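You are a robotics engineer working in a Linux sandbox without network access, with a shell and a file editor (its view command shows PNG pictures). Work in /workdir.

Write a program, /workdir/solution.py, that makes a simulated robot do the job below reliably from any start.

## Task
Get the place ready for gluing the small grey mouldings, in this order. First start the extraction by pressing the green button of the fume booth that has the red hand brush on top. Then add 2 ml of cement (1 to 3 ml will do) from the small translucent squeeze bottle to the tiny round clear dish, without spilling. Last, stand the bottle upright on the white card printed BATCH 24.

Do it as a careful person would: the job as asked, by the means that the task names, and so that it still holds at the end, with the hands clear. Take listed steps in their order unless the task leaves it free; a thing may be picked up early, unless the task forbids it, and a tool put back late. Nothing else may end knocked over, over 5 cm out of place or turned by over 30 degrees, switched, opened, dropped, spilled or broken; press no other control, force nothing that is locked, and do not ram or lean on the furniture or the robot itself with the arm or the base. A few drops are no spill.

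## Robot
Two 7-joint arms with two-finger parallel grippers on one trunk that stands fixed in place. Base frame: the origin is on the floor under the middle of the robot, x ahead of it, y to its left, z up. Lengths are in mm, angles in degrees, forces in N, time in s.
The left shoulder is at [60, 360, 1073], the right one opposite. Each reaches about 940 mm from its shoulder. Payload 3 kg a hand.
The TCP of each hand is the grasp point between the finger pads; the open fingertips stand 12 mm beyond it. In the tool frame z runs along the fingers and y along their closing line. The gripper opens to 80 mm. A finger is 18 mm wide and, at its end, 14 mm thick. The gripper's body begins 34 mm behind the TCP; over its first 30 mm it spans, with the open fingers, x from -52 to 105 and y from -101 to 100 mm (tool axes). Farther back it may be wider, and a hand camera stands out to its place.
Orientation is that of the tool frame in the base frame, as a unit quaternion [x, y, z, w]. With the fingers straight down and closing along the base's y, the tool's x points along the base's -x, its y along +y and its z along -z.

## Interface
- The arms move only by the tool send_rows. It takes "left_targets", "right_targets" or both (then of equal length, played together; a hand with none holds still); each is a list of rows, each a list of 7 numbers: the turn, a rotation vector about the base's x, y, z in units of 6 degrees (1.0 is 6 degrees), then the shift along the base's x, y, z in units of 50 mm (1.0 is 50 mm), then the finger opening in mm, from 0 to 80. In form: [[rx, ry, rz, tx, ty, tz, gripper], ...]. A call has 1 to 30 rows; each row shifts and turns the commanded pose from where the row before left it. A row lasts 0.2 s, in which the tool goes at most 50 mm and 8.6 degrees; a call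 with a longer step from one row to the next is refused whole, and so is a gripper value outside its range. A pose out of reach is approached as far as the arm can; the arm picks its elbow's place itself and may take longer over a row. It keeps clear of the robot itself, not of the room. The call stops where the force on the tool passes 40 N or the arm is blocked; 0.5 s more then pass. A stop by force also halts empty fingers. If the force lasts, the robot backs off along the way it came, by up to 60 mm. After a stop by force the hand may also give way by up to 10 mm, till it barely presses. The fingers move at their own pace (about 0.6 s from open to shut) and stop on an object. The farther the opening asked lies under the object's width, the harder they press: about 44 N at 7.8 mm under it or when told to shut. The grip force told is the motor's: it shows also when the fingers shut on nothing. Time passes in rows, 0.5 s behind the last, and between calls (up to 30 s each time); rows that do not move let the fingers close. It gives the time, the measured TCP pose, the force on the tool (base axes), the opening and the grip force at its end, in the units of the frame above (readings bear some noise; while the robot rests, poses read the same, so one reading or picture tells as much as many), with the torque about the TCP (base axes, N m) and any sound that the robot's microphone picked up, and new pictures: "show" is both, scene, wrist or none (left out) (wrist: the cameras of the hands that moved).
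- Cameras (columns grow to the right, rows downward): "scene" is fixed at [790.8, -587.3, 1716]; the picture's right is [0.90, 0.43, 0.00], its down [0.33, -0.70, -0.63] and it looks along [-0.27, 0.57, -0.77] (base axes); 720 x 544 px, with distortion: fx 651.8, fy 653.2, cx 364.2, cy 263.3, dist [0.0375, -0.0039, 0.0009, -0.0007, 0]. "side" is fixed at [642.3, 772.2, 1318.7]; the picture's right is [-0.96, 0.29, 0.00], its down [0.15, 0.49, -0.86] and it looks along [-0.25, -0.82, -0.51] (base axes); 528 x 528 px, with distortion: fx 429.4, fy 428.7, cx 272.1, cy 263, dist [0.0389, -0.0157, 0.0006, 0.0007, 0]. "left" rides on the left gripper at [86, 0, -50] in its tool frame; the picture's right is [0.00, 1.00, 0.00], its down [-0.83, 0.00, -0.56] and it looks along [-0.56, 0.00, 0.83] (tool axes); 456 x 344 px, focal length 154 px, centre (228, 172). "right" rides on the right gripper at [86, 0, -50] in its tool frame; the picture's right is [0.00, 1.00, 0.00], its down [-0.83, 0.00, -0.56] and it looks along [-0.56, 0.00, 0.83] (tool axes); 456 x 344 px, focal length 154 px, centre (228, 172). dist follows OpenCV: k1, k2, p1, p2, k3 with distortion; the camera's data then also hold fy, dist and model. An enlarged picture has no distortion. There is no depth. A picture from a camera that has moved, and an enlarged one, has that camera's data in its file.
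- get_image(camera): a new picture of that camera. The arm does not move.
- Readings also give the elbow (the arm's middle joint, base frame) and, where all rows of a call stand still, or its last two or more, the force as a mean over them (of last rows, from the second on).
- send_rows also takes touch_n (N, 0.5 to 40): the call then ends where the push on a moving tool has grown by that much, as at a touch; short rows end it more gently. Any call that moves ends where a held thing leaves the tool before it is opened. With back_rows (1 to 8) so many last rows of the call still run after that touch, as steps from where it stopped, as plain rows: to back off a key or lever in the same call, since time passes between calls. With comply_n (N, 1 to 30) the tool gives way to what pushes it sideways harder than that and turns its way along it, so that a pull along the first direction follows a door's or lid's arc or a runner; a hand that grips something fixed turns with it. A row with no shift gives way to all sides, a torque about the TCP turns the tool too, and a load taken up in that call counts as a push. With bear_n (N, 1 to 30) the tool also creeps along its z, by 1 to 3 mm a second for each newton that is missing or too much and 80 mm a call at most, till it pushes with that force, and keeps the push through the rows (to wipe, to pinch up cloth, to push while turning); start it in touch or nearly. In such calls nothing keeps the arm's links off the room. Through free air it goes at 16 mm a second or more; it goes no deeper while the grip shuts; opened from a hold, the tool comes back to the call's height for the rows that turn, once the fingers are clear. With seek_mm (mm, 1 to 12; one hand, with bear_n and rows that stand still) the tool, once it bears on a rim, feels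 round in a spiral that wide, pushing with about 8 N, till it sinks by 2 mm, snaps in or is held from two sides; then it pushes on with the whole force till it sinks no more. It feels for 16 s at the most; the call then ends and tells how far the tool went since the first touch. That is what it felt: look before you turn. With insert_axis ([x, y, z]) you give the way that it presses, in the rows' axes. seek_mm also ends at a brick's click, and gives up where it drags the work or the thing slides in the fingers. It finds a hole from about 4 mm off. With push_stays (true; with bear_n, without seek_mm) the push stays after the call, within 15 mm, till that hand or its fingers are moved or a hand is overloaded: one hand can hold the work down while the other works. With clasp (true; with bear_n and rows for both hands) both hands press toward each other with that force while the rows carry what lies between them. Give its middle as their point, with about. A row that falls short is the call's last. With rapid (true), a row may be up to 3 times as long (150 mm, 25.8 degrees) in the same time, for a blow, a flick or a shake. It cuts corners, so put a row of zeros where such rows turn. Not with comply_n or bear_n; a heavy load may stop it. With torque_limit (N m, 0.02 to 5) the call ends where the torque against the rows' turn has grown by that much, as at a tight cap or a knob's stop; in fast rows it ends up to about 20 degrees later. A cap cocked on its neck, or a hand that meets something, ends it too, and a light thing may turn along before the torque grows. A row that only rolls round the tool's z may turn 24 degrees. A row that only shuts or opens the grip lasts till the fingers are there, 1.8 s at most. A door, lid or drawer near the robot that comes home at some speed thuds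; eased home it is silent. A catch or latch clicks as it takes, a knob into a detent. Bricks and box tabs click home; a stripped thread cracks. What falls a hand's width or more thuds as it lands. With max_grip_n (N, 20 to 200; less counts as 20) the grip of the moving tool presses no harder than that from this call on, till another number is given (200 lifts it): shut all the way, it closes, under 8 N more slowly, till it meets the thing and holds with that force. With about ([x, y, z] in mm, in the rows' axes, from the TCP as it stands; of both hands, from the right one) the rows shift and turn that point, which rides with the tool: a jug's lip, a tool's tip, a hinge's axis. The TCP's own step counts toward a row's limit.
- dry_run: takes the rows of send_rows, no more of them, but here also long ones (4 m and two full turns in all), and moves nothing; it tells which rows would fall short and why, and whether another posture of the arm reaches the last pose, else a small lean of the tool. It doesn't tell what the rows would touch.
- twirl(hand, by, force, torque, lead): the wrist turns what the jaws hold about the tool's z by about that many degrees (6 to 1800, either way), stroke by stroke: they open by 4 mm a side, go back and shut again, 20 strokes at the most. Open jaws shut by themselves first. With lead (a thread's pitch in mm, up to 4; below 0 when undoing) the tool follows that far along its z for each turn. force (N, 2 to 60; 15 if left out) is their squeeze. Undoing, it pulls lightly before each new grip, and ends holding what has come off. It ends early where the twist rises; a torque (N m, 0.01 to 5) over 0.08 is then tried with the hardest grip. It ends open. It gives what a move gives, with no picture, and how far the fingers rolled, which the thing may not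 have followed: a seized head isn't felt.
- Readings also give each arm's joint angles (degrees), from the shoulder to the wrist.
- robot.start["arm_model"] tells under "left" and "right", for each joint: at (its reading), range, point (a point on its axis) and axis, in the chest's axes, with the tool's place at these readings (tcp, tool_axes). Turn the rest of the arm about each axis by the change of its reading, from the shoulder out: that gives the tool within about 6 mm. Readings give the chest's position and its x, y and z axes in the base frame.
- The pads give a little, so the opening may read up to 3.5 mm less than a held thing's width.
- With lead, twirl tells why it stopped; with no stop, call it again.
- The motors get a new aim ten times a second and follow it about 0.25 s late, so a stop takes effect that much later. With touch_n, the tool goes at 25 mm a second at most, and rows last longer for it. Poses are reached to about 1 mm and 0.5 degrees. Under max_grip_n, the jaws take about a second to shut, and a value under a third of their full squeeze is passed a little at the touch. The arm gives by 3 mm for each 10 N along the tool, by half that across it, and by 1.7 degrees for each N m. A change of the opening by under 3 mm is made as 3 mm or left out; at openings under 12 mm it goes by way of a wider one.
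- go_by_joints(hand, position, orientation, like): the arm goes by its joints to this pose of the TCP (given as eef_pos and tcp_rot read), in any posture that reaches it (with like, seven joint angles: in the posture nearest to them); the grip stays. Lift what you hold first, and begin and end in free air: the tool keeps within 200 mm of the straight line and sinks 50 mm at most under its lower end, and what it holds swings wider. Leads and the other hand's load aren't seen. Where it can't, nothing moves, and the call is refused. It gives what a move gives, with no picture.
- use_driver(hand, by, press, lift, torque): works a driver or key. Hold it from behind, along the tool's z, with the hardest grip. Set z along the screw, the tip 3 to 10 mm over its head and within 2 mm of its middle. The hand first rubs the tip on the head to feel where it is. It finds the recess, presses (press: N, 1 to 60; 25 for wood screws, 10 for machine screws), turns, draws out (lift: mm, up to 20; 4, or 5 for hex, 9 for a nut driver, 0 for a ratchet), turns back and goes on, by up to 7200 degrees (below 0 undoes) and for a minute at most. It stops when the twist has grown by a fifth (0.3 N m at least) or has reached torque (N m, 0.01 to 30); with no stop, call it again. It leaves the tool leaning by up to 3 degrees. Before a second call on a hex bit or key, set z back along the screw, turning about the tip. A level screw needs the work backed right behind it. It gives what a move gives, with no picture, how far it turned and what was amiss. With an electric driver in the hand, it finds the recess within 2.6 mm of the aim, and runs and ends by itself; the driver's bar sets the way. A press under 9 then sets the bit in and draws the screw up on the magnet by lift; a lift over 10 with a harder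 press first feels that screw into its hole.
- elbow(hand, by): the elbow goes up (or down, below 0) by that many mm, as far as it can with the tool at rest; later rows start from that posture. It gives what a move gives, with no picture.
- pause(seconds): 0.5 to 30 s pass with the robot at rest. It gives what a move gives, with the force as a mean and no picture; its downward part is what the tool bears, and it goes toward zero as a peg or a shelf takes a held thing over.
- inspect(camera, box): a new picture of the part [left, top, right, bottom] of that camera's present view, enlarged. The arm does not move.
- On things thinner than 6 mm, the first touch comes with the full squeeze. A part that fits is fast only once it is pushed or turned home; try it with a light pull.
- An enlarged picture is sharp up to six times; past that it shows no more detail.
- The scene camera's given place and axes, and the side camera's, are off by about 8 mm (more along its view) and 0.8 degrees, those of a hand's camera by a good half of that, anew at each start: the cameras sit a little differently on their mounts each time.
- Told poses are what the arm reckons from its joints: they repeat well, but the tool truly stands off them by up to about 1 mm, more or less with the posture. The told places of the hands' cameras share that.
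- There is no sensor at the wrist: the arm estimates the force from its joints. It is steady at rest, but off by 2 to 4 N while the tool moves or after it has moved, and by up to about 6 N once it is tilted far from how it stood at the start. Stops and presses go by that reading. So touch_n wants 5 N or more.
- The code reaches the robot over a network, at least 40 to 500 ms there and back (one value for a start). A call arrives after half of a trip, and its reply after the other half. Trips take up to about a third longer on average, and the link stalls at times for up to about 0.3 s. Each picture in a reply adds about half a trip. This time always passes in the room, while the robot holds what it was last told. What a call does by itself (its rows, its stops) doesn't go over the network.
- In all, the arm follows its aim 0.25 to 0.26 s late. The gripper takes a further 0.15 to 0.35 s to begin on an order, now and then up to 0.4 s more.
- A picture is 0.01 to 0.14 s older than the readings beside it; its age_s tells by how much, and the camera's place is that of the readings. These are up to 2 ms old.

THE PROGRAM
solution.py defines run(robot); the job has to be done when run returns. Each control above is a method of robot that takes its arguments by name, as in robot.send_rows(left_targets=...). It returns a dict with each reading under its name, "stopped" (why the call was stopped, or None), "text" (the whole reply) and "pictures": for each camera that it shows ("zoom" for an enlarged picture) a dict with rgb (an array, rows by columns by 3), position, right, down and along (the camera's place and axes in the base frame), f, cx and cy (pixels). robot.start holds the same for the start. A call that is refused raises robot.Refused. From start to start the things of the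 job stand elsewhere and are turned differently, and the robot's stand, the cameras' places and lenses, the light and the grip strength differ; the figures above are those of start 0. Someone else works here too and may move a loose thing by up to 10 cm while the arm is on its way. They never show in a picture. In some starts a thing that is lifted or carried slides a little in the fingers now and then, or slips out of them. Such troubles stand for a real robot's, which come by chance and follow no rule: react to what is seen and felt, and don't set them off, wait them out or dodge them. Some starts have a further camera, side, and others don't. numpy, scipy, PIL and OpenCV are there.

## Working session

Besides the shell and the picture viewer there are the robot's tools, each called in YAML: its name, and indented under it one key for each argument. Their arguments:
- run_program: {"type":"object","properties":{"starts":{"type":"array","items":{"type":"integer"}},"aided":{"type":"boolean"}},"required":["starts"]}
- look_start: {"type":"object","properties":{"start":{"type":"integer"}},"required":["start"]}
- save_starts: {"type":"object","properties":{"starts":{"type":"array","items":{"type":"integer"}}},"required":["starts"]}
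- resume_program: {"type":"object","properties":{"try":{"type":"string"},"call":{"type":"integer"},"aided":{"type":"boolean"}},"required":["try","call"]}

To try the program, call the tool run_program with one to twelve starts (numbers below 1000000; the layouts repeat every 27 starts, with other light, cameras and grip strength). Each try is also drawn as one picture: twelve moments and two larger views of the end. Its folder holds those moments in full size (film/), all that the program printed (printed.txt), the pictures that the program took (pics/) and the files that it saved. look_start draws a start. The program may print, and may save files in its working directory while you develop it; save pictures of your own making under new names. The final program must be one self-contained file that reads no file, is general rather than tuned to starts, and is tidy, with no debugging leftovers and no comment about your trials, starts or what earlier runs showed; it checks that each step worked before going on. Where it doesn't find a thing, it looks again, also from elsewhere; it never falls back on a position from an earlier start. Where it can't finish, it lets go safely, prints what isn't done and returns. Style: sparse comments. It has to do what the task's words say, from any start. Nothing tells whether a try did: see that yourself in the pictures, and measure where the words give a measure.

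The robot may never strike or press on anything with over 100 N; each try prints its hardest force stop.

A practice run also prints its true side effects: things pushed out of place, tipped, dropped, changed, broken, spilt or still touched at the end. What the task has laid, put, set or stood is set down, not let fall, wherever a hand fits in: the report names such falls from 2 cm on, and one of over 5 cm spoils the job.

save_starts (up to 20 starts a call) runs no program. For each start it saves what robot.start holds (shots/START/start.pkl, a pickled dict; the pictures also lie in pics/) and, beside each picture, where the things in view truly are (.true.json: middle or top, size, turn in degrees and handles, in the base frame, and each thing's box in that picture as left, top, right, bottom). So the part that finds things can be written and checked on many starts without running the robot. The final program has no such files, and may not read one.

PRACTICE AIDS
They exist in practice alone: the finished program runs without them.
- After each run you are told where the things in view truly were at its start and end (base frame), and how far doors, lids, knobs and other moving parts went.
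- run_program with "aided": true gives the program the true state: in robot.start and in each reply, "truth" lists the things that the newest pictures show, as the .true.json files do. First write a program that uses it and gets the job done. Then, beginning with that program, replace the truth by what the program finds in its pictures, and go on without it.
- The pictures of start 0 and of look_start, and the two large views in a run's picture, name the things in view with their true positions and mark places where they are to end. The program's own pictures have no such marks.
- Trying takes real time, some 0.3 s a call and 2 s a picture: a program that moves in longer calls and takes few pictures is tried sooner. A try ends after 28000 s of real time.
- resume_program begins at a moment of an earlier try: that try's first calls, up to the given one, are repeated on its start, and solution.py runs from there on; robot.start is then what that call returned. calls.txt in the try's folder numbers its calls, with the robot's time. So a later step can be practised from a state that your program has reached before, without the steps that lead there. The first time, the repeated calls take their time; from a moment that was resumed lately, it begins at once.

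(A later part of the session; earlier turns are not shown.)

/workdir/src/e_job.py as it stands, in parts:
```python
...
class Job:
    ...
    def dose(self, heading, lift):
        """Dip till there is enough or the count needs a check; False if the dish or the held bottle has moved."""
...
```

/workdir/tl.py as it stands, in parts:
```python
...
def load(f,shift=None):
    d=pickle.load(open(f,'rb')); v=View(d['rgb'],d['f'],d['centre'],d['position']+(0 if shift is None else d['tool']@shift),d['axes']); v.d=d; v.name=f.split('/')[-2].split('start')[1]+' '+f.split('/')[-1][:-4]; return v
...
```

run_program:
  starts: [1015,1016,1017,1018,1019,1020,1021,1022,1023,1024,1025,1026]

```text
start 1015: the program ran to its end; ended at 186 s after 111 calls; force stops 0; side effects: none; picture: runs/077_start1015/film.png
truly, at the start (base frame, mm): green start button of the left fume booth middle [844.0, -213.0, 898.0], slid to -0.0 (shut 0.0, open 4.0); squeeze bottle of plastic cement middle [603.0, 337.0, 791.0], turned 172.0 degrees; clear cement dish middle [761.0, 370.0, 753.0], turned 127.0 degrees; batch card middle [447.0, 321.0, 751.0], turned -57.0 degrees; cone peg middle [586.0, 204.0, 752.0], turned 150.0 degrees; cone peg middle [606.0, 220.0, 752.0], turned -70.0 degrees; cone peg middle [602.0, 201.0, 752.0], turned 160.0 degrees; cone peg middle [594.0, 187.0, 752.0], turned -30.0 degrees; cone peg middle [620.0, 221.0, 752.0], turned 10.0 degrees; cone peg middle [586.0, 173.0, 752.0], turned 70.0 degrees; plain-headed moulding middle [650.0, 277.0, 754.0], turned -65.0 degrees; cone peg middle [615.0, 195.0, 752.0], turned -10.0 degrees; cone peg middle [607.0, 181.0, 752.0], turned 25.0 degrees; cone peg middle [632.0, 208.0, 752.0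], turned -120.0 degrees; cone peg middle [609.0, 163.0, 752.0], turned -140.0 degrees; cone peg middle [630.0, 192.0, 752.0], turned 110.0 degrees
truly, at the end (base frame, mm): green start button of the left fume booth middle [844.0, -213.0, 898.0], slid to -0.0 (shut 0.0, open 4.0); squeeze bottle of plastic cement middle [447.0, 320.0, 794.0], turned -144.0 degrees; clear cement dish middle [761.0, 370.0, 753.0], turned 127.0 degrees; batch card middle [447.0, 321.0, 751.0], turned -57.0 degrees
truly, parts that move: green start button of the left fume booth slides from 0 (shut) to 4 (open) mm: -0 at the start, -0 to 3.6 on the way, -0 at the end; red stop button of the left fume booth slides from 0 (shut) to 4 (open) mm: -0 at the start, -0 to -0 on the way, -0 at the end; fan speed knob of the left fume booth turns from 0 (shut) to 120 (open) degrees: 0 at the start, 0 to 0 on the way, 0 at the end; thumb key of the lighter slides from 0 (shut) to 5 (open) mm: -0 at the start, -0 to -0 on the way, -0 at the end
Done: the extraction is on, about 1.8 ml were added, and the bottle stands on the card.

start 1016: the program ran to its end; ended at 186 s after 105 calls; force stops 0; side effects: none; picture: runs/077_start1016/film.png
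truly, at the start (base frame, mm): green start button of the left fume booth middle [844.0, -213.0, 898.0], slid to -0.0 (shut 0.0, open 4.0); squeeze bottle of plastic cement middle [521.0, 411.0, 791.0], turned 35.0 degrees; clear cement dish middle [543.0, 294.0, 753.0], turned -48.0 degrees; batch card middle [513.0, 189.0, 751.0], turned 80.0 degrees; sheet of paper with paint spots middle [908.0, 405.0, 1060.0], its own corners [[854.0, 456.0, 1060.0], [862.0, 346.0, 1060.0], [962.0, 353.0, 1060.0], [954.0, 463.0, 1060.0]], 100% lying open; plain-headed moulding middle [650.0, 277.0, 754.0], turned -65.0 degrees; beige tray of sorted mouldings middle [667.0, -641.0, 759.0], turned -96.0 degrees; plate moulding middle [795.0, 299.0, 752.0], turned 80.0 degrees; plain-headed moulding middle [811.0, 351.0, 754.0], turned 30.0 degrees; plain-headed moulding middle [800.0, 281.0, 754.0], turned 110.0 degrees; black-headed moulding middle [830.0, 356.0, 754.0], turned -170.0 degrees; crumpled tape scrap middle [757.0, 185.0, 753.0], turned -125.0 degrees; blue dispensing needle middle [748.0, 168.0, 753.0], turned -148.0 degrees; crumpled tape scrap middle [775.0, 176.0, 753.0], turned -40.0 degrees
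truly, at the end (base frame, mm): green start button of the left fume booth middle [844.0, -213.0, 898.0], slid to -0.0 (shut 0.0, open 4.0); squeeze bottle of plastic cement middle [512.0, 188.0, 794.0], turned 65.0 degrees; clear cement dish middle [543.0, 294.0, 753.0], turned -48.0 degrees; batch card middle [513.0, 189.0, 751.0], turned 80.0 degrees
truly, parts that move: green start button of the left fume booth slides from 0 (shut) to 4 (open) mm: -0 at the start, -0 to 3.7 on the way, -0 at the end; red stop button of the left fume booth slides from 0 (shut) to 4 (open) mm: -0 at the start, -0 to -0 on the way, -0 at the end; fan speed knob of the left fume booth turns from 0 (shut) to 120 (open) degrees: 0 at the start, 0 to 0 on the way, 0 at the end; thumb key of the lighter slides from 0 (shut) to 5 (open) mm: -0 at the start, -0 to -0 on the way, -0 at the end
Done: the extraction is on, about 2.0 ml were added, and the bottle stands on the card.

start 1017: the program ran to its end; ended at 182 s after 112 calls; force stops 0; side effects: none; picture: runs/077_start1017/film.png
truly, at the start (base frame, mm): green start button of the left fume booth middle [844.0, -263.0, 898.0], slid to -0.0 (shut 0.0, open 4.0); squeeze bottle of plastic cement middle [555.0, 85.0, 791.0], turned 77.0 degrees; clear cement dish middle [589.0, 212.0, 753.0], turned 72.0 degrees; batch card middle [321.0, 189.0, 751.0], turned 64.0 degrees; cone peg middle [586.0, 154.0, 752.0], turned 150.0 degrees; cone peg middle [606.0, 170.0, 752.0], turned -70.0 degrees; cone peg middle [602.0, 151.0, 752.0], turned 160.0 degrees; cone peg middle [594.0, 137.0, 752.0], turned -30.0 degrees; cone peg middle [586.0, 123.0, 752.0], turned 70.0 degrees; cone peg middle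 [620.0, 171.0, 752.0], turned 10.0 degrees; cone peg middle [615.0, 145.0, 752.0], turned -10.0 degrees; cone peg middle [607.0, 131.0, 752.0], turned 25.0 degrees; cone peg middle [609.0, 113.0, 752.0], turned -140.0 degrees; cone peg middle [632.0, 158.0, 752.0], turned -120.0 degrees; cone peg middle [630.0, 142.0, 752.0], turned 110.0 degrees; plain-headed moulding middle [650.0, 227.0, 754.0], turned -65.0 degrees
truly, at the end (base frame, mm): green start button of the left fume booth middle [844.0, -263.0, 898.0], slid to -0.0 (shut 0.0, open 4.0); squeeze bottle of plastic cement middle [320.0, 188.0, 794.0], turned 2.0 degrees; clear cement dish middle [589.0, 212.0, 753.0], turned 72.0 degrees; batch card middle [321.0, 189.0, 751.0], turned 64.0 degrees
truly, parts that move: green start button of the left fume booth slides from 0 (shut) to 4 (open) mm: -0 at the start, -0 to 3.5 on the way, -0 at the end; red stop button of the left fume booth slides from 0 (shut) to 4 (open) mm: -0 at the start, -0 to -0 on the way, -0 at the end; fan speed knob of the left fume booth turns from 0 (shut) to 120 (open) degrees: 0 at the start, 0 to 0 on the way, 0 at the end
Done: the extraction is on, about 2.4 ml were added, and the bottle stands on the card.

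start 1018: the program ran to its end; ended at 178 s after 118 calls; force stops 0; side effects: none; picture: runs/077_start1018/film.png
truly, at the start (base frame, mm): green start button of the left fume booth middle [894.0, -213.0, 898.0], slid to -0.0 (shut 0.0, open 4.0); squeeze bottle of plastic cement middle [615.0, 403.0, 791.0], turned 35.0 degrees; clear cement dish middle [784.0, 274.0, 753.0], turned -176.0 degrees; batch card middle [458.0, 172.0, 751.0], turned -73.0 degrees; cone peg middle [636.0, 204.0, 752.0], turned 150.0 degrees; cone peg middle [656.0, 220.0, 752.0], turned -70.0 degrees; cone peg middle [652.0, 201.0, 752.0], turned 160.0 degrees; plain-headed moulding middle [700.0, 277.0, 754.0], turned -65.0 degrees; cone peg middle [670.0, 222.0, 752.0], turned 10.0 degrees; cone peg middle [644.0, 188.0, 752.0], turned -30.0 degrees; cone peg middle [636.0, 173.0, 752.0], turned 70.0 degrees; cone peg middle [682.0, 208.0, 752.0], turned -120.0 degrees; cone peg middle [665.0, 195.0, 752.0], turned -10.0 degrees; small moulding middle [724.0, 333.0, 752.0], turned -40.0 degrees; cone peg middle [657.0, 181.0, 752.0], turned 25.0 degrees; cone peg middle [680.0, 192.0, 752.0], turned 110.0 degrees
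truly, at the end (base frame, mm): green start button of the left fume booth middle [894.0, -213.0, 898.0], slid to -0.0 (shut 0.0, open 4.0); squeeze bottle of plastic cement middle [457.0, 172.0, 794.0], turned 136.0 degrees; clear cement dish middle [784.0, 274.0, 753.0], turned -176.0 degrees; batch card middle [458.0, 172.0, 751.0], turned -73.0 degrees
truly, parts that move: green start button of the left fume booth slides from 0 (shut) to 4 (open) mm: -0 at the start, -0 to 3.7 on the way, -0 at the end; red stop button of the left fume booth slides from 0 (shut) to 4 (open) mm: -0 at the start, -0 to -0 on the way, -0 at the end; fan speed knob of the left fume booth turns from 0 (shut) to 120 (open) degrees: 0 at the start, 0 to 0 on the way, 0 at the end; thumb key of the lighter slides from 0 (shut) to 5 (open) mm: -0 at the start, -0 to -0 on the way, -0 at the end
Done: the extraction is on, about 1.8 ml were added, and the bottle stands on the card.

start 1019: the program ran to its end; ended at 218 s after 130 calls; force stops 0; side effects: none; picture: runs/077_start1019/film.png
truly, at the start (base frame, mm): green start button of the left fume booth middle [844.0, -213.0, 898.0], slid to -0.0 (shut 0.0, open 4.0); squeeze bottle of plastic cement middle [527.0, 436.0, 791.0], turned 30.0 degrees; clear cement dish middle [713.0, 93.0, 753.0], turned -2.0 degrees; batch card middle [300.0, 258.0, 751.0], turned 168.0 degrees; red stop button of the left fume booth middle [844.0, -219.0, 985.0], slid to -0.0 (shut 0.0, open 4.0); fan speed knob of the left fume booth middle [841.0, -219.0, 820.0], turned to 0.0 degrees (shut 0.0, open 120.0); big blue parts bin middle [639.0, -307.0, 790.0], turned -95.0 degrees; black-headed moulding middle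 [654.0, -55.0, 754.0], turned 80.0 degrees; black-headed moulding middle [677.0, -48.0, 754.0], turned -80.0 degrees; black-headed moulding middle [688.0, -37.0, 754.0], turned -60.0 degrees; black-headed moulding middle [642.0, -37.0, 754.0], turned -130.0 degrees; black-headed moulding middle [706.0, -32.0, 754.0], turned 30.0 degrees; black-headed moulding middle [628.0, -21.0, 754.0], turned 170.0 degrees; black-headed moulding middle [724.0, -17.0, 754.0], turned -30.0 degrees; black-headed moulding middle [613.0, -12.0, 754.0], turned 110.0 degrees; white stirring stick middle [829.0, -227.0, 753.0], turned 28.0 degrees
truly, at the end (base frame, mm): green start button of the left fume booth middle [844.0, -213.0, 898.0], slid to -0.0 (shut 0.0, open 4.0); squeeze bottle of plastic cement middle [300.0, 259.0, 794.0], turned 121.0 degrees; clear cement dish middle [713.0, 93.0, 753.0], turned -2.0 degrees; batch card middle [300.0, 258.0, 751.0], turned 168.0 degrees
truly, parts that move: green start button of the left fume booth slides from 0 (shut) to 4 (open) mm: -0 at the start, -0 to 3.6 on the way, -0 at the end; red stop button of the left fume booth slides from 0 (shut) to 4 (open) mm: -0 at the start, -0 to -0 on the way, -0 at the end; fan speed knob of the left fume booth turns from 0 (shut) to 120 (open) degrees: 0 at the start, 0 to 0 on the way, 0 at the end; thumb key of the lighter slides from 0 (shut) to 5 (open) mm: -0 at the start, -0 to -0 on the way, -0 at the end
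Done: the extraction is on, about 2.0 ml were added, and the bottle stands on the card.

start 1020: the program ran to its end; ended at 165 s after 103 calls; force stops 0; side effects: none; picture: runs/077_start1020/film.png
truly, at the start (base frame, mm): green start button of the left fume booth middle [844.0, -213.0, 898.0], slid to -0.0 (shut 0.0, open 4.0); squeeze bottle of plastic cement middle [570.0, 308.0, 791.0], turned -175.0 degrees; clear cement dish middle [533.0, 406.0, 753.0], turned 176.0 degrees; batch card middle [308.0, 385.0, 751.0], turned -85.0 degrees; plain-headed moulding middle [650.0, 277.0, 754.0], turned -65.0 degrees; beige tray of sorted mouldings middle [667.0, -641.0, 759.0], turned -96.0 degrees; square yellow-rimmed tray middle [676.0, 613.0, 760.0], turned -87.0 degrees; sheet of paper with paint spots middle [908.0, 405.0, 1060.0], its own corners [[854.0, 456.0, 1060.0], [862.0, 347.0, 1060.0], [962.0, 354.0, 1060.0], [954.0, 463.0, 1060.0]], 100% lying open; big blue parts bin middle [639.0, -307.0, 790.0], turned -95.0 degrees
truly, at the end (base frame, mm): green start button of the left fume booth middle [844.0, -213.0, 898.0], slid to -0.0 (shut 0.0, open 4.0); squeeze bottle of plastic cement middle [307.0, 384.0, 794.0], turned -111.0 degrees; clear cement dish middle [533.0, 406.0, 753.0], turned 175.0 degrees; batch card middle [308.0, 385.0, 751.0], turned -85.0 degrees
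truly, parts that move: green start button of the left fume booth slides from 0 (shut) to 4 (open) mm: -0 at the start, -0 to 3.7 on the way, -0 at the end; red stop button of the left fume booth slides from 0 (shut) to 4 (open) mm: -0 at the start, -0 to -0 on the way, -0 at the end; fan speed knob of the left fume booth turns from 0 (shut) to 120 (open) degrees: 0 at the start, 0 to 0 on the way, 0 at the end
Done: the extraction is on, about 2.1 ml were added, and the bottle stands on the card.

start 1021: the program ran to its end; ended at 205 s after 126 calls; force stops 0; side effects: none; picture: runs/077_start1021/film.png
truly, at the start (base frame, mm): green start button of the left fume booth middle [844.0, -213.0, 898.0], slid to -0.0 (shut 0.0, open 4.0); squeeze bottle of plastic cement middle [597.0, 381.0, 791.0], turned -47.0 degrees; clear cement dish middle [704.0, 92.0, 753.0], turned -161.0 degrees; batch card middle [325.0, 336.0, 751.0], turned 35.0 degrees; red stop button of the left fume booth middle [844.0, -219.0, 985.0], slid to -0.0 (shut 0.0, open 4.0); big blue parts bin middle [639.0, -307.0, 790.0], turned -95.0 degrees; cone peg middle [586.0, 204.0, 752.0], turned 150.0 degrees; cone peg middle [606.0, 220.0, 752.0], turned -70.0 degrees; cone peg middle [602.0, 201.0, 752.0], turned 160.0 degrees; cone peg middle [594.0, 187.0, 752.0], turned -30.0 degrees; cone peg middle [586.0, 173.0, 752.0], turned 70.0 degrees; cone peg middle [620.0, 221.0, 752.0], turned 10.0 degrees; cone peg middle [615.0, 195.0, 752.0], turned -10.0 degrees; cone peg middle [607.0, 181.0, 752.0], turned 25.0 degrees; cone peg middle [632.0, 208.0, 752.0], turned -120.0 degrees; fan speed knob of the left fume booth middle [841.0, -219.0, 820.0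], turned to 0.0 degrees (shut 0.0, open 120.0)
truly, at the end (base frame, mm): green start button of the left fume booth middle [844.0, -213.0, 898.0], slid to -0.0 (shut 0.0, open 4.0); squeeze bottle of plastic cement middle [326.0, 339.0, 794.0], turned 2.0 degrees; clear cement dish middle [704.0, 92.0, 753.0], turned -161.0 degrees; batch card middle [325.0, 336.0, 751.0], turned 35.0 degrees
truly, parts that move: green start button of the left fume booth slides from 0 (shut) to 4 (open) mm: -0 at the start, -0 to 3.5 on the way, -0 at the end; red stop button of the left fume booth slides from 0 (shut) to 4 (open) mm: -0 at the start, -0 to -0 on the way, -0 at the end; fan speed knob of the left fume booth turns from 0 (shut) to 120 (open) degrees: 0 at the start, 0 to 0 on the way, 0 at the end; thumb key of the lighter slides from 0 (shut) to 5 (open) mm: -0 at the start, -0 to -0 on the way, -0 at the end
Done: the extraction is on, about 2.0 ml were added, and the bottle stands on the card.

start 1022: the program ran to its end; ended at 287 s after 193 calls; force stops 0; side effects: none; picture: runs/077_start1022/film.png
truly, at the start (base frame, mm): green start button of the left fume booth middle [894.0, -213.0, 898.0], slid to -0.0 (shut 0.0, open 4.0); squeeze bottle of plastic cement middle [550.0, 242.0, 791.0], turned 56.0 degrees; clear cement dish middle [753.0, 345.0, 753.0], turned 5.0 degrees; batch card middle [492.0, 436.0, 751.0], turned -118.0 degrees; cone peg middle [636.0, 204.0, 752.0], turned 150.0 degrees; cone peg middle [656.0, 220.0, 752.0], turned -70.0 degrees; cone peg middle [644.0, 188.0, 752.0], turned -30.0 degrees; cone peg middle [652.0, 201.0, 752.0], turned 160.0 degrees; cone peg middle [636.0, 173.0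, 752.0], turned 70.0 degrees; cone peg middle [670.0, 222.0, 752.0], turned 10.0 degrees; cone peg middle [665.0, 195.0, 752.0], turned -10.0 degrees; cone peg middle [657.0, 181.0, 752.0], turned 25.0 degrees; cone peg middle [659.0, 163.0, 752.0], turned -140.0 degrees; cone peg middle [682.0, 208.0, 752.0], turned -120.0 degrees; cone peg middle [680.0, 192.0, 752.0], turned 110.0 degrees; plain-headed moulding middle [700.0, 277.0, 754.0], turned -65.0 degrees
truly, at the end (base frame, mm): green start button of the left fume booth middle [894.0, -213.0, 898.0], slid to -0.0 (shut 0.0, open 4.0); squeeze bottle of plastic cement middle [494.0, 437.0, 794.0], turned -39.0 degrees; clear cement dish middle [753.0, 345.0, 753.0], turned 4.0 degrees; batch card middle [492.0, 436.0, 751.0], turned -118.0 degrees
truly, parts that move: green start button of the left fume booth slides from 0 (shut) to 4 (open) mm: -0 at the start, -0 to 3.8 on the way, -0 at the end; red stop button of the left fume booth slides from 0 (shut) to 4 (open) mm: -0 at the start, -0 to -0 on the way, -0 at the end; fan speed knob of the left fume booth turns from 0 (shut) to 120 (open) degrees: 0 at the start, 0 to 0 on the way, 0 at the end
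Done: the extraction is on, about 1.7 ml were added, and the bottle stands on the card.

start 1023: the program ran to its end; ended at 250 s after 127 calls; force stops 0; side effects: none; picture: runs/077_start1023/film.png
truly, at the start (base frame, mm): green start button of the left fume booth middle [894.0, -163.0, 898.0], slid to -0.0 (shut 0.0, open 4.0); squeeze bottle of plastic cement middle [665.0, 434.0, 791.0], turned -159.0 degrees; clear cement dish middle [771.0, 317.0, 753.0], turned 55.0 degrees; batch card middle [445.0, 314.0, 751.0], turned 82.0 degrees; beige tray of sorted mouldings middle [717.0, -591.0, 759.0], turned -96.0 degrees; plain-headed moulding middle [700.0, 327.0, 754.0], turned -65.0 degrees
truly, at the end (base frame, mm): green start button of the left fume booth middle [894.0, -163.0, 898.0], slid to -0.0 (shut 0.0, open 4.0); squeeze bottle of plastic cement middle [445.0, 314.0, 794.0], turned -129.0 degrees; clear cement dish middle [771.0, 317.0, 753.0], turned 55.0 degrees; batch card middle [445.0, 314.0, 751.0], turned 82.0 degrees
truly, parts that move: green start button of the left fume booth slides from 0 (shut) to 4 (open) mm: -0 at the start, -0 to 3.6 on the way, -0 at the end; red stop button of the left fume booth slides from 0 (shut) to 4 (open) mm: -0 at the start, -0 to -0 on the way, -0 at the end; fan speed knob of the left fume booth turns from 0 (shut) to 120 (open) degrees: 0 at the start, 0 to 0 on the way, 0 at the end; thumb key of the lighter slides from 0 (shut) to 5 (open) mm: -0 at the start, -0 to -0 on the way, -0 at the end
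Done: the extraction is on, about 2.3 ml were added, and the bottle stands on the card.

start 1024: the program ran to its end; ended at 201 s after 121 calls; force stops 0; side effects: none; picture: runs/077_start1024/film.png
truly, at the start (base frame, mm): green start button of the left fume booth middle [844.0, -263.0, 898.0], slid to -0.0 (shut 0.0, open 4.0); squeeze bottle of plastic cement middle [552.0, 236.0, 791.0], turned 163.0 degrees; clear cement dish middle [734.0, 201.0, 753.0], turned 153.0 degrees; batch card middle [377.0, 284.0, 751.0], turned 37.0 degrees; sheet of paper with paint spots middle [908.0, 355.0, 1060.0], its own corners [[854.0, 406.0, 1060.0], [862.0, 296.0, 1060.0], [962.0, 303.0, 1060.0], [954.0, 413.0, 1060.0]], 100% lying open; plain-headed moulding middle [650.0, 227.0, 754.0], turned -65.0 degrees; cone peg middle [632.0, 158.0, 752.0], turned -120.0 degrees; cone peg middle [602.0, 151.0, 752.0], turned 160.0 degrees; cone peg middle [586.0, 154.0, 752.0], turned 150.0 degrees; cone peg middle [609.0, 113.0, 752.0], turned -140.0 degrees; crumpled tape scrap middle [757.0, 135.0, 753.0], turned -125.0 degrees; plate moulding middle [795.0, 249.0, 752.0], turned 80.0 degrees; plate moulding middle [794.0, 267.0, 752.0], turned -30.0 degrees; plain-headed moulding middle [800.0, 231.0, 754.0], turned 110.0 degrees; cone peg middle [682.0, 77.0, 752.0], turned 50.0 degrees; blue dispensing needle middle [748.0, 118.0, 753.0], turned -148.0 degrees
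truly, at the end (base frame, mm): green start button of the left fume booth middle [844.0, -263.0, 898.0], slid to -0.0 (shut 0.0, open 4.0); squeeze bottle of plastic cement middle [377.0, 284.0, 794.0], turned 118.0 degrees; clear cement dish middle [734.0, 201.0, 753.0], turned 153.0 degrees; batch card middle [377.0, 284.0, 751.0], turned 37.0 degrees
truly, parts that move: green start button of the left fume booth slides from 0 (shut) to 4 (open) mm: -0 at the start, -0 to 4 on the way, -0 at the end; red stop button of the left fume booth slides from 0 (shut) to 4 (open) mm: -0 at the start, -0 to -0 on the way, -0 at the end; fan speed knob of the left fume booth turns from 0 (shut) to 120 (open) degrees: 0 at the start, 0 to 0 on the way, 0 at the end; thumb key of the lighter slides from 0 (shut) to 5 (open) mm: -0 at the start, -0 to -0 on the way, -0 at the end
Done: the extraction is on, about 2.0 ml were added, and the bottle stands on the card.

start 1025: the program ran to its end; ended at 239 s after 122 calls; force stops 0; side effects: none; picture: runs/077_start1025/film.png
truly, at the start (base frame, mm): green start button of the left fume booth middle [894.0, -263.0, 898.0], slid to -0.0 (shut 0.0, open 4.0); squeeze bottle of plastic cement middle [653.0, 319.0, 791.0], turned 58.0 degrees; clear cement dish middle [605.0, 19.0, 753.0], turned 63.0 degrees; batch card middle [460.0, 386.0, 751.0], turned 130.0 degrees; red stop button of the left fume booth middle [894.0, -269.0, 985.0], slid to -0.0 (shut 0.0, open 4.0); small moulding middle [711.0, 301.0, 752.0], turned -90.0 degrees; small moulding middle [724.0, 283.0, 752.0], turned -40.0 degrees; plain-headed moulding middle [700.0, 227.0, 754.0], turned -65.0 degrees; cone peg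 middle [656.0, 170.0, 752.0], turned -70.0 degrees; cone peg middle [636.0, 154.0, 752.0], turned 150.0 degrees; cone peg middle [670.0, 171.0, 752.0], turned 10.0 degrees; cone peg middle [652.0, 151.0, 752.0], turned 160.0 degrees; cone peg middle [682.0, 158.0, 752.0], turned -120.0 degrees; cone peg middle [644.0, 137.0, 752.0], turned -30.0 degrees; cone peg middle [665.0, 145.0, 752.0], turned -10.0 degrees; cone peg middle [680.0, 142.0, 752.0], turned 110.0 degrees
truly, at the end (base frame, mm): green start button of the left fume booth middle [894.0, -263.0, 898.0], slid to -0.0 (shut 0.0, open 4.0); squeeze bottle of plastic cement middle [461.0, 387.0, 794.0], turned -152.0 degrees; clear cement dish middle [605.0, 19.0, 753.0], turned 63.0 degrees; batch card middle [460.0, 386.0, 751.0], turned 130.0 degrees
truly, parts that move: green start button of the left fume booth slides from 0 (shut) to 4 (open) mm: -0 at the start, -0 to 3.8 on the way, -0 at the end; red stop button of the left fume booth slides from 0 (shut) to 4 (open) mm: -0 at the start, -0 to -0 on the way, -0 at the end; fan speed knob of the left fume booth turns from 0 (shut) to 120 (open) degrees: 0 at the start, 0 to 0 on the way, 0 at the end
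Done: the extraction is on, about 2.2 ml were added, and the bottle stands on the card.

start 1026: the program ran to its end; ended at 163 s after 101 calls; force stops 0; side effects: none; picture: runs/077_start1026/film.png
truly, at the start (base frame, mm): green start button of the left fume booth middle [844.0, -213.0, 898.0], slid to -0.0 (shut 0.0, open 4.0); squeeze bottle of plastic cement middle [516.0, 381.0, 791.0], turned 38.0 degrees; clear cement dish middle [544.0, 109.0, 753.0], turned -112.0 degrees; batch card middle [329.0, 236.0, 751.0], turned -166.0 degrees; cone peg middle [586.0, 204.0, 752.0], turned 150.0 degrees; cone peg middle [586.0, 173.0, 752.0], turned 70.0 degrees; cone peg middle [594.0, 188.0, 752.0], turned -30.0 degrees; cone peg middle [602.0, 201.0, 752.0], turned 160.0 degrees; cone peg middle [606.0, 220.0, 752.0], turned -70.0 degrees; cone peg middle [607.0, 181.0, 752.0], turned 25.0 degrees; beige tray of sorted mouldings middle [667.0, -641.0, 759.0], turned -96.0 degrees; cone peg middle [609.0, 163.0, 752.0], turned -140.0 degrees; cone peg middle [615.0, 195.0, 752.0], turned -10.0 degrees; cone peg middle [620.0, 222.0, 752.0], turned 10.0 degrees; cone peg middle [632.0, 208.0, 752.0], turned -120.0 degrees; cone peg middle [630.0, 192.0, 752.0], turned 110.0 degrees
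truly, at the end (base frame, mm): green start button of the left fume booth middle [844.0, -213.0, 898.0], slid to -0.0 (shut 0.0, open 4.0); squeeze bottle of plastic cement middle [326.0, 237.0, 794.0], turned 78.0 degrees; clear cement dish middle [544.0, 109.0, 753.0], turned -112.0 degrees; batch card middle [329.0, 236.0, 751.0], turned -166.0 degrees
truly, parts that move: green start button of the left fume booth slides from 0 (shut) to 4 (open) mm: -0 at the start, -0 to 3.6 on the way, -0 at the end; red stop button of the left fume booth slides from 0 (shut) to 4 (open) mm: -0 at the start, -0 to -0 on the way, -0 at the end; fan speed knob of the left fume booth turns from 0 (shut) to 120 (open) degrees: 0 at the start, 0 to 0 on the way, 0 at the end
Done: the extraction is on, about 2.4 ml were added, and the bottle stands on the card.
```

```bash
cd /workdir; cp solution.py solution_v9_clean.py; rm -rf src_v9; cp -r src src_v9; ls runs/077_start1015 runs/077_start1015/pics | head -40; grep -n pause runs/077_start1015/calls.txt | head; cat runs/077_start1015/pics/$(ls runs/077_start1015/pics | grep json | tail -1)
```

```text
runs/077_start1015:
calls.txt
film
film.png
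pics
printed.txt
solution.py

runs/077_start1015/pics:
000_left.json
000_left.png
000_right.json
000_right.png
000_scene.json
000_scene.png
000_side.json
000_side.png
002_zoom.json
002_zoom.png
004_zoom.json
004_zoom.png
007_right.json
007_right.png
008_zoom.json
008_zoom.png
009_zoom.json
009_zoom.png
014_zoom.json
014_zoom.png
023_zoom.json
023_zoom.png
024_zoom.json
024_zoom.png
025_zoom.json
025_zoom.png
026_zoom.json
026_zoom.png
029_zoom.json
029_zoom.png
030_zoom.json
56:56 94.7 s pause
63:63 108.4 s pause
68:68 118.2 s pause
73:73 128.7 s pause
78:78 139.1 s pause
83:83 149.0 s pause
{"position": [446.8, 208.5, 929.3], "right": [1.0, 0.0012, -0.0019], "down": [0.0, -0.8493, -0.5278], "along": [-0.0023, 0.5278, -0.8493], "f": 541.9, "cx": 231.5, "cy": 254.4, "age_s": 0.027}
```

```bash
cd /workdir && cat > t_dv.py <<'EOF'
import sys,glob,os,re,cv2,numpy as np
tiles=[]
for d in sorted(glob.glob(f'runs/{sys.argv[1]}_*')):
    c=[l.split() for l in open(d+'/calls.txt')]
    ids=[int(b[0]) for p,a,b in zip(c,c[1:],c[2:]) if a[-1]=='pause' and b[-1]=='inspect' and float(a[1])-float(p[1])<4.0]
    row=[]
    for i in (ids[0],ids[-1]):
        im=cv2.imread(f'{d}/pics/{i:03d}_zoom.png'); im=cv2.resize(im,(228,172),interpolation=cv2.INTER_AREA)
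        im=np.clip(im*(150/np.median(im)),0,255).astype(np.uint8)
        cv2.putText(im,d[-4:]+(' before' if i==ids[0] else ' after'),(2,12),0,.45,(0,0,255)); row.append(im)
    tiles.append(np.hstack(row))
while len(tiles)%3: tiles.append(tiles[0]*0)
cv2.imwrite('view/a.png',np.vstack([np.hstack(tiles[i:i+3]) for i in range(0,len(tiles),3)]))
EOF
python t_dv.py 077
```

```text
[ WARN:0@0.017] global loadsave.cpp:275 findDecoder imread_('runs/077_start1015/pics/084_zoom.png'): can't open/read file: check file path/integrity
Traceback (most recent call last):
  File "/workdir/t_dv.py", line 8, in <module>
    im=cv2.imread(f'{d}/pics/{i:03d}_zoom.png'); im=cv2.resize(im,(228,172),interpolation=cv2.INTER_AREA)
                                                    ~~~~~~~~~~^^^^^^^^^^^^^^^^^^^^^^^^^^^^^^^^^^^^^^^^^^^
cv2.error: OpenCV(4.12.0) /io/opencv/modules/imgproc/src/resize.cpp:4208: error: (-215:Assertion failed) !ssize.empty() in function 'resize'
```

View /workdir/view/a.png

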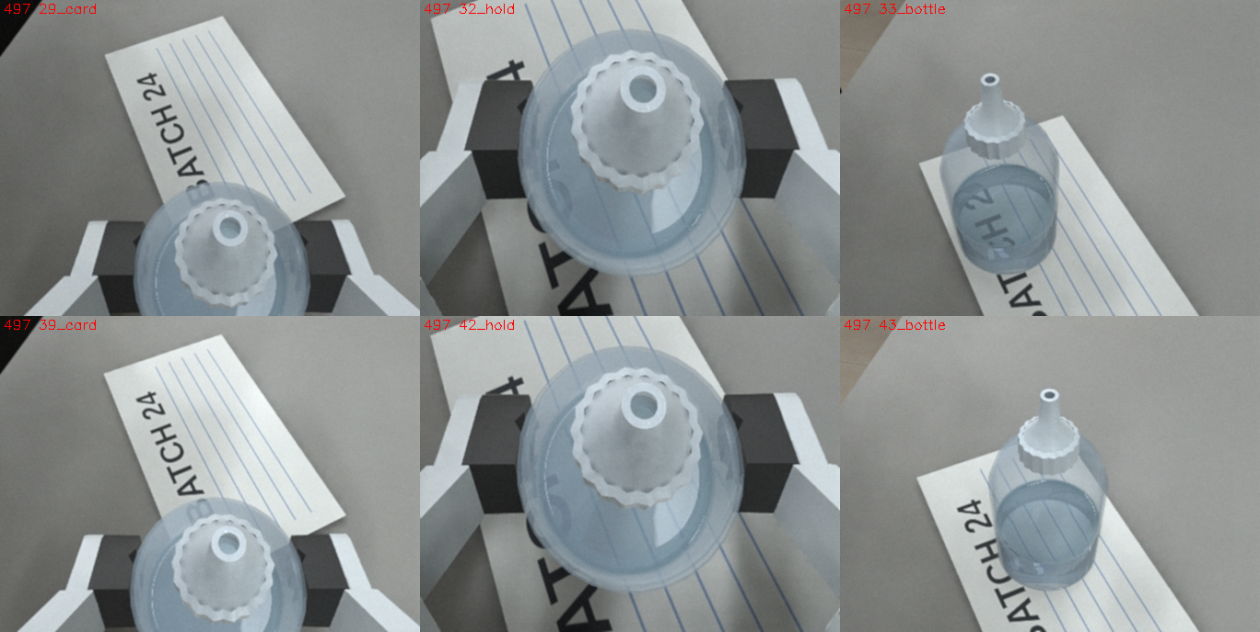

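```bash
cd /workdir && for s in 1015 1022; do ls runs/077_start$s/pics | grep png | cut -c1-3 | tr '\n' ' '; echo; grep -A1 pause runs/077_start$s/calls.txt | grep inspect | cut -d' ' -f1 | tr '\n' ' '; echo; done; ls runs/077_start1015/film; df -h /workdir | tail -1
```

```text
000 000 000 000 002 004 007 008 009 014 023 024 025 026 029 030 031 032 035 037 042 046 048 051 055 057 059 062 064 067 068 072 077 081 083 087 089 093 095 099 101 105 109 111 113 115 118 120 122 123 125 127 130 134 
57 64 69 74 79 84 
000 000 000 000 002 004 006 007 008 014 024 025 026 027 029 030 031 032 035 038 042 046 048 051 055 058 060 062 065 067 069 070 075 077 081 085 087 090 092 095 097 102 104 107 109 113 115 118 122 125 127 130 133 135 137 139 141 142 146 148 152 155 157 160 162 164 168 171 173 175 178 181 183 185 187 189 190 194 196 199 203 205 207 209 211 213 214 216 219 221 225 
60 65 84 120 125 142 163 168 
00_0s.png
01_13s.png
02_30s.png
03_44s.png
04_57s.png
05_76s.png
06_87s.png
07_108s.png
08_126s.png
09_146s.png
10_175s.png
11_186s.png
/dev/vda        252G   11G   71G  14% /
```

```bash
cd /workdir && cat > t_dv.py <<'EOF'
import sys,glob,json,cv2,numpy as np
tiles=[]
for d in sorted(glob.glob(f'runs/{sys.argv[1]}_*')):
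    ids=[]
    for f in sorted(glob.glob(d+'/pics/*_zoom.json')):
        j=json.load(open(f))
        if -0.75<j['along'][2]<-0.58 and j['position'][2]<900 and j['f']>600: ids.append(f)
    row=[]
    for i in (ids[0],ids[-1]):
        im=cv2.imread(i[:-4]+'png'); im=cv2.resize(im,(228,172),interpolation=cv2.INTER_AREA)
        im=np.clip(im*(150/np.median(im)),0,255).astype(np.uint8)
        cv2.putText(im,d[-4:]+(' before' if i==ids[0] else ' after'),(2,12),0,.45,(0,0,255)); row.append(im)
    tiles.append(np.hstack(row))
while len(tiles)%3: tiles.append(tiles[0]*0)
cv2.imwrite('view/dose.png',np.vstack([np.hstack(tiles[i:i+3]) for i in range(0,len(tiles),3)]))
EOF
python t_dv.py 077 && ls -la view/dose.png
```

```text
Traceback (most recent call last):
  File "/workdir/t_dv.py", line 9, in <module>
    for i in (ids[0],ids[-1]):
              ~~~^^^
IndexError: list index out of range
```

```bash
cd /workdir && python - <<'EOF'
import glob,json
for f in sorted(glob.glob('runs/077_start1015/pics/*_zoom.json'))[20:42]:
    j=json.load(open(f)); print(f[-13:-10],round(j['along'][2],2),round(j['position'][2]),round(j['f']),end=' | ')
EOF
```

```text
057 -0.85 908 542 | 059 -0.85 907 542 | 062 -0.85 907 542 | 064 -0.85 907 542 | 067 -0.99 899 542 | 068 -0.99 899 758 | 072 -0.67 816 611 | 077 -0.67 816 548 | 081 -0.67 816 597 | 083 -0.67 815 542 | 087 -0.67 816 607 | 089 -0.67 816 548 | 093 -0.66 816 607 | 095 -0.66 816 550 | 099 -0.67 817 597 | 101 -0.67 816 548 | 105 -0.66 815 604 | 109 -0.85 908 548 | 111 -0.85 908 548 | 113 -0.85 909 542 | 115 -0.85 909 542 | 118 -0.85 909 546 | 
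```

```bash
cd /workdir && cat > t_dv.py <<'EOF'
import sys,glob,json,cv2,numpy as np
tiles=[]
for d in sorted(glob.glob(f'runs/{sys.argv[1]}_*')):
    ids=[]
    for f in sorted(glob.glob(d+'/pics/*_zoom.json')):
        j=json.load(open(f))
        if -0.76<j['along'][2]<-0.56 and j['position'][2]<850: ids.append(f)
    row=[]
    for i in (ids[0],ids[-1]):
        im=cv2.imread(i[:-4]+'png'); im=cv2.resize(im,(228,172),interpolation=cv2.INTER_AREA)
        im=np.clip(im*(150/np.median(im)),0,255).astype(np.uint8)
        cv2.putText(im,d[-4:]+(' before' if i==ids[0] else ' after'),(2,12),0,.45,(0,0,255)); row.append(im)
    tiles.append(np.hstack(row))
while len(tiles)%3: tiles.append(tiles[0]*0)
cv2.imwrite('view/dose.png',np.vstack([np.hstack(tiles[i:i+3]) for i in range(0,len(tiles),3)]))
EOF
python t_dv.py 077 && ls -la view/dose.png
```

```text
-rw-r--r-- 1 agent agent 1290568 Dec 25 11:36 view/dose.png
```

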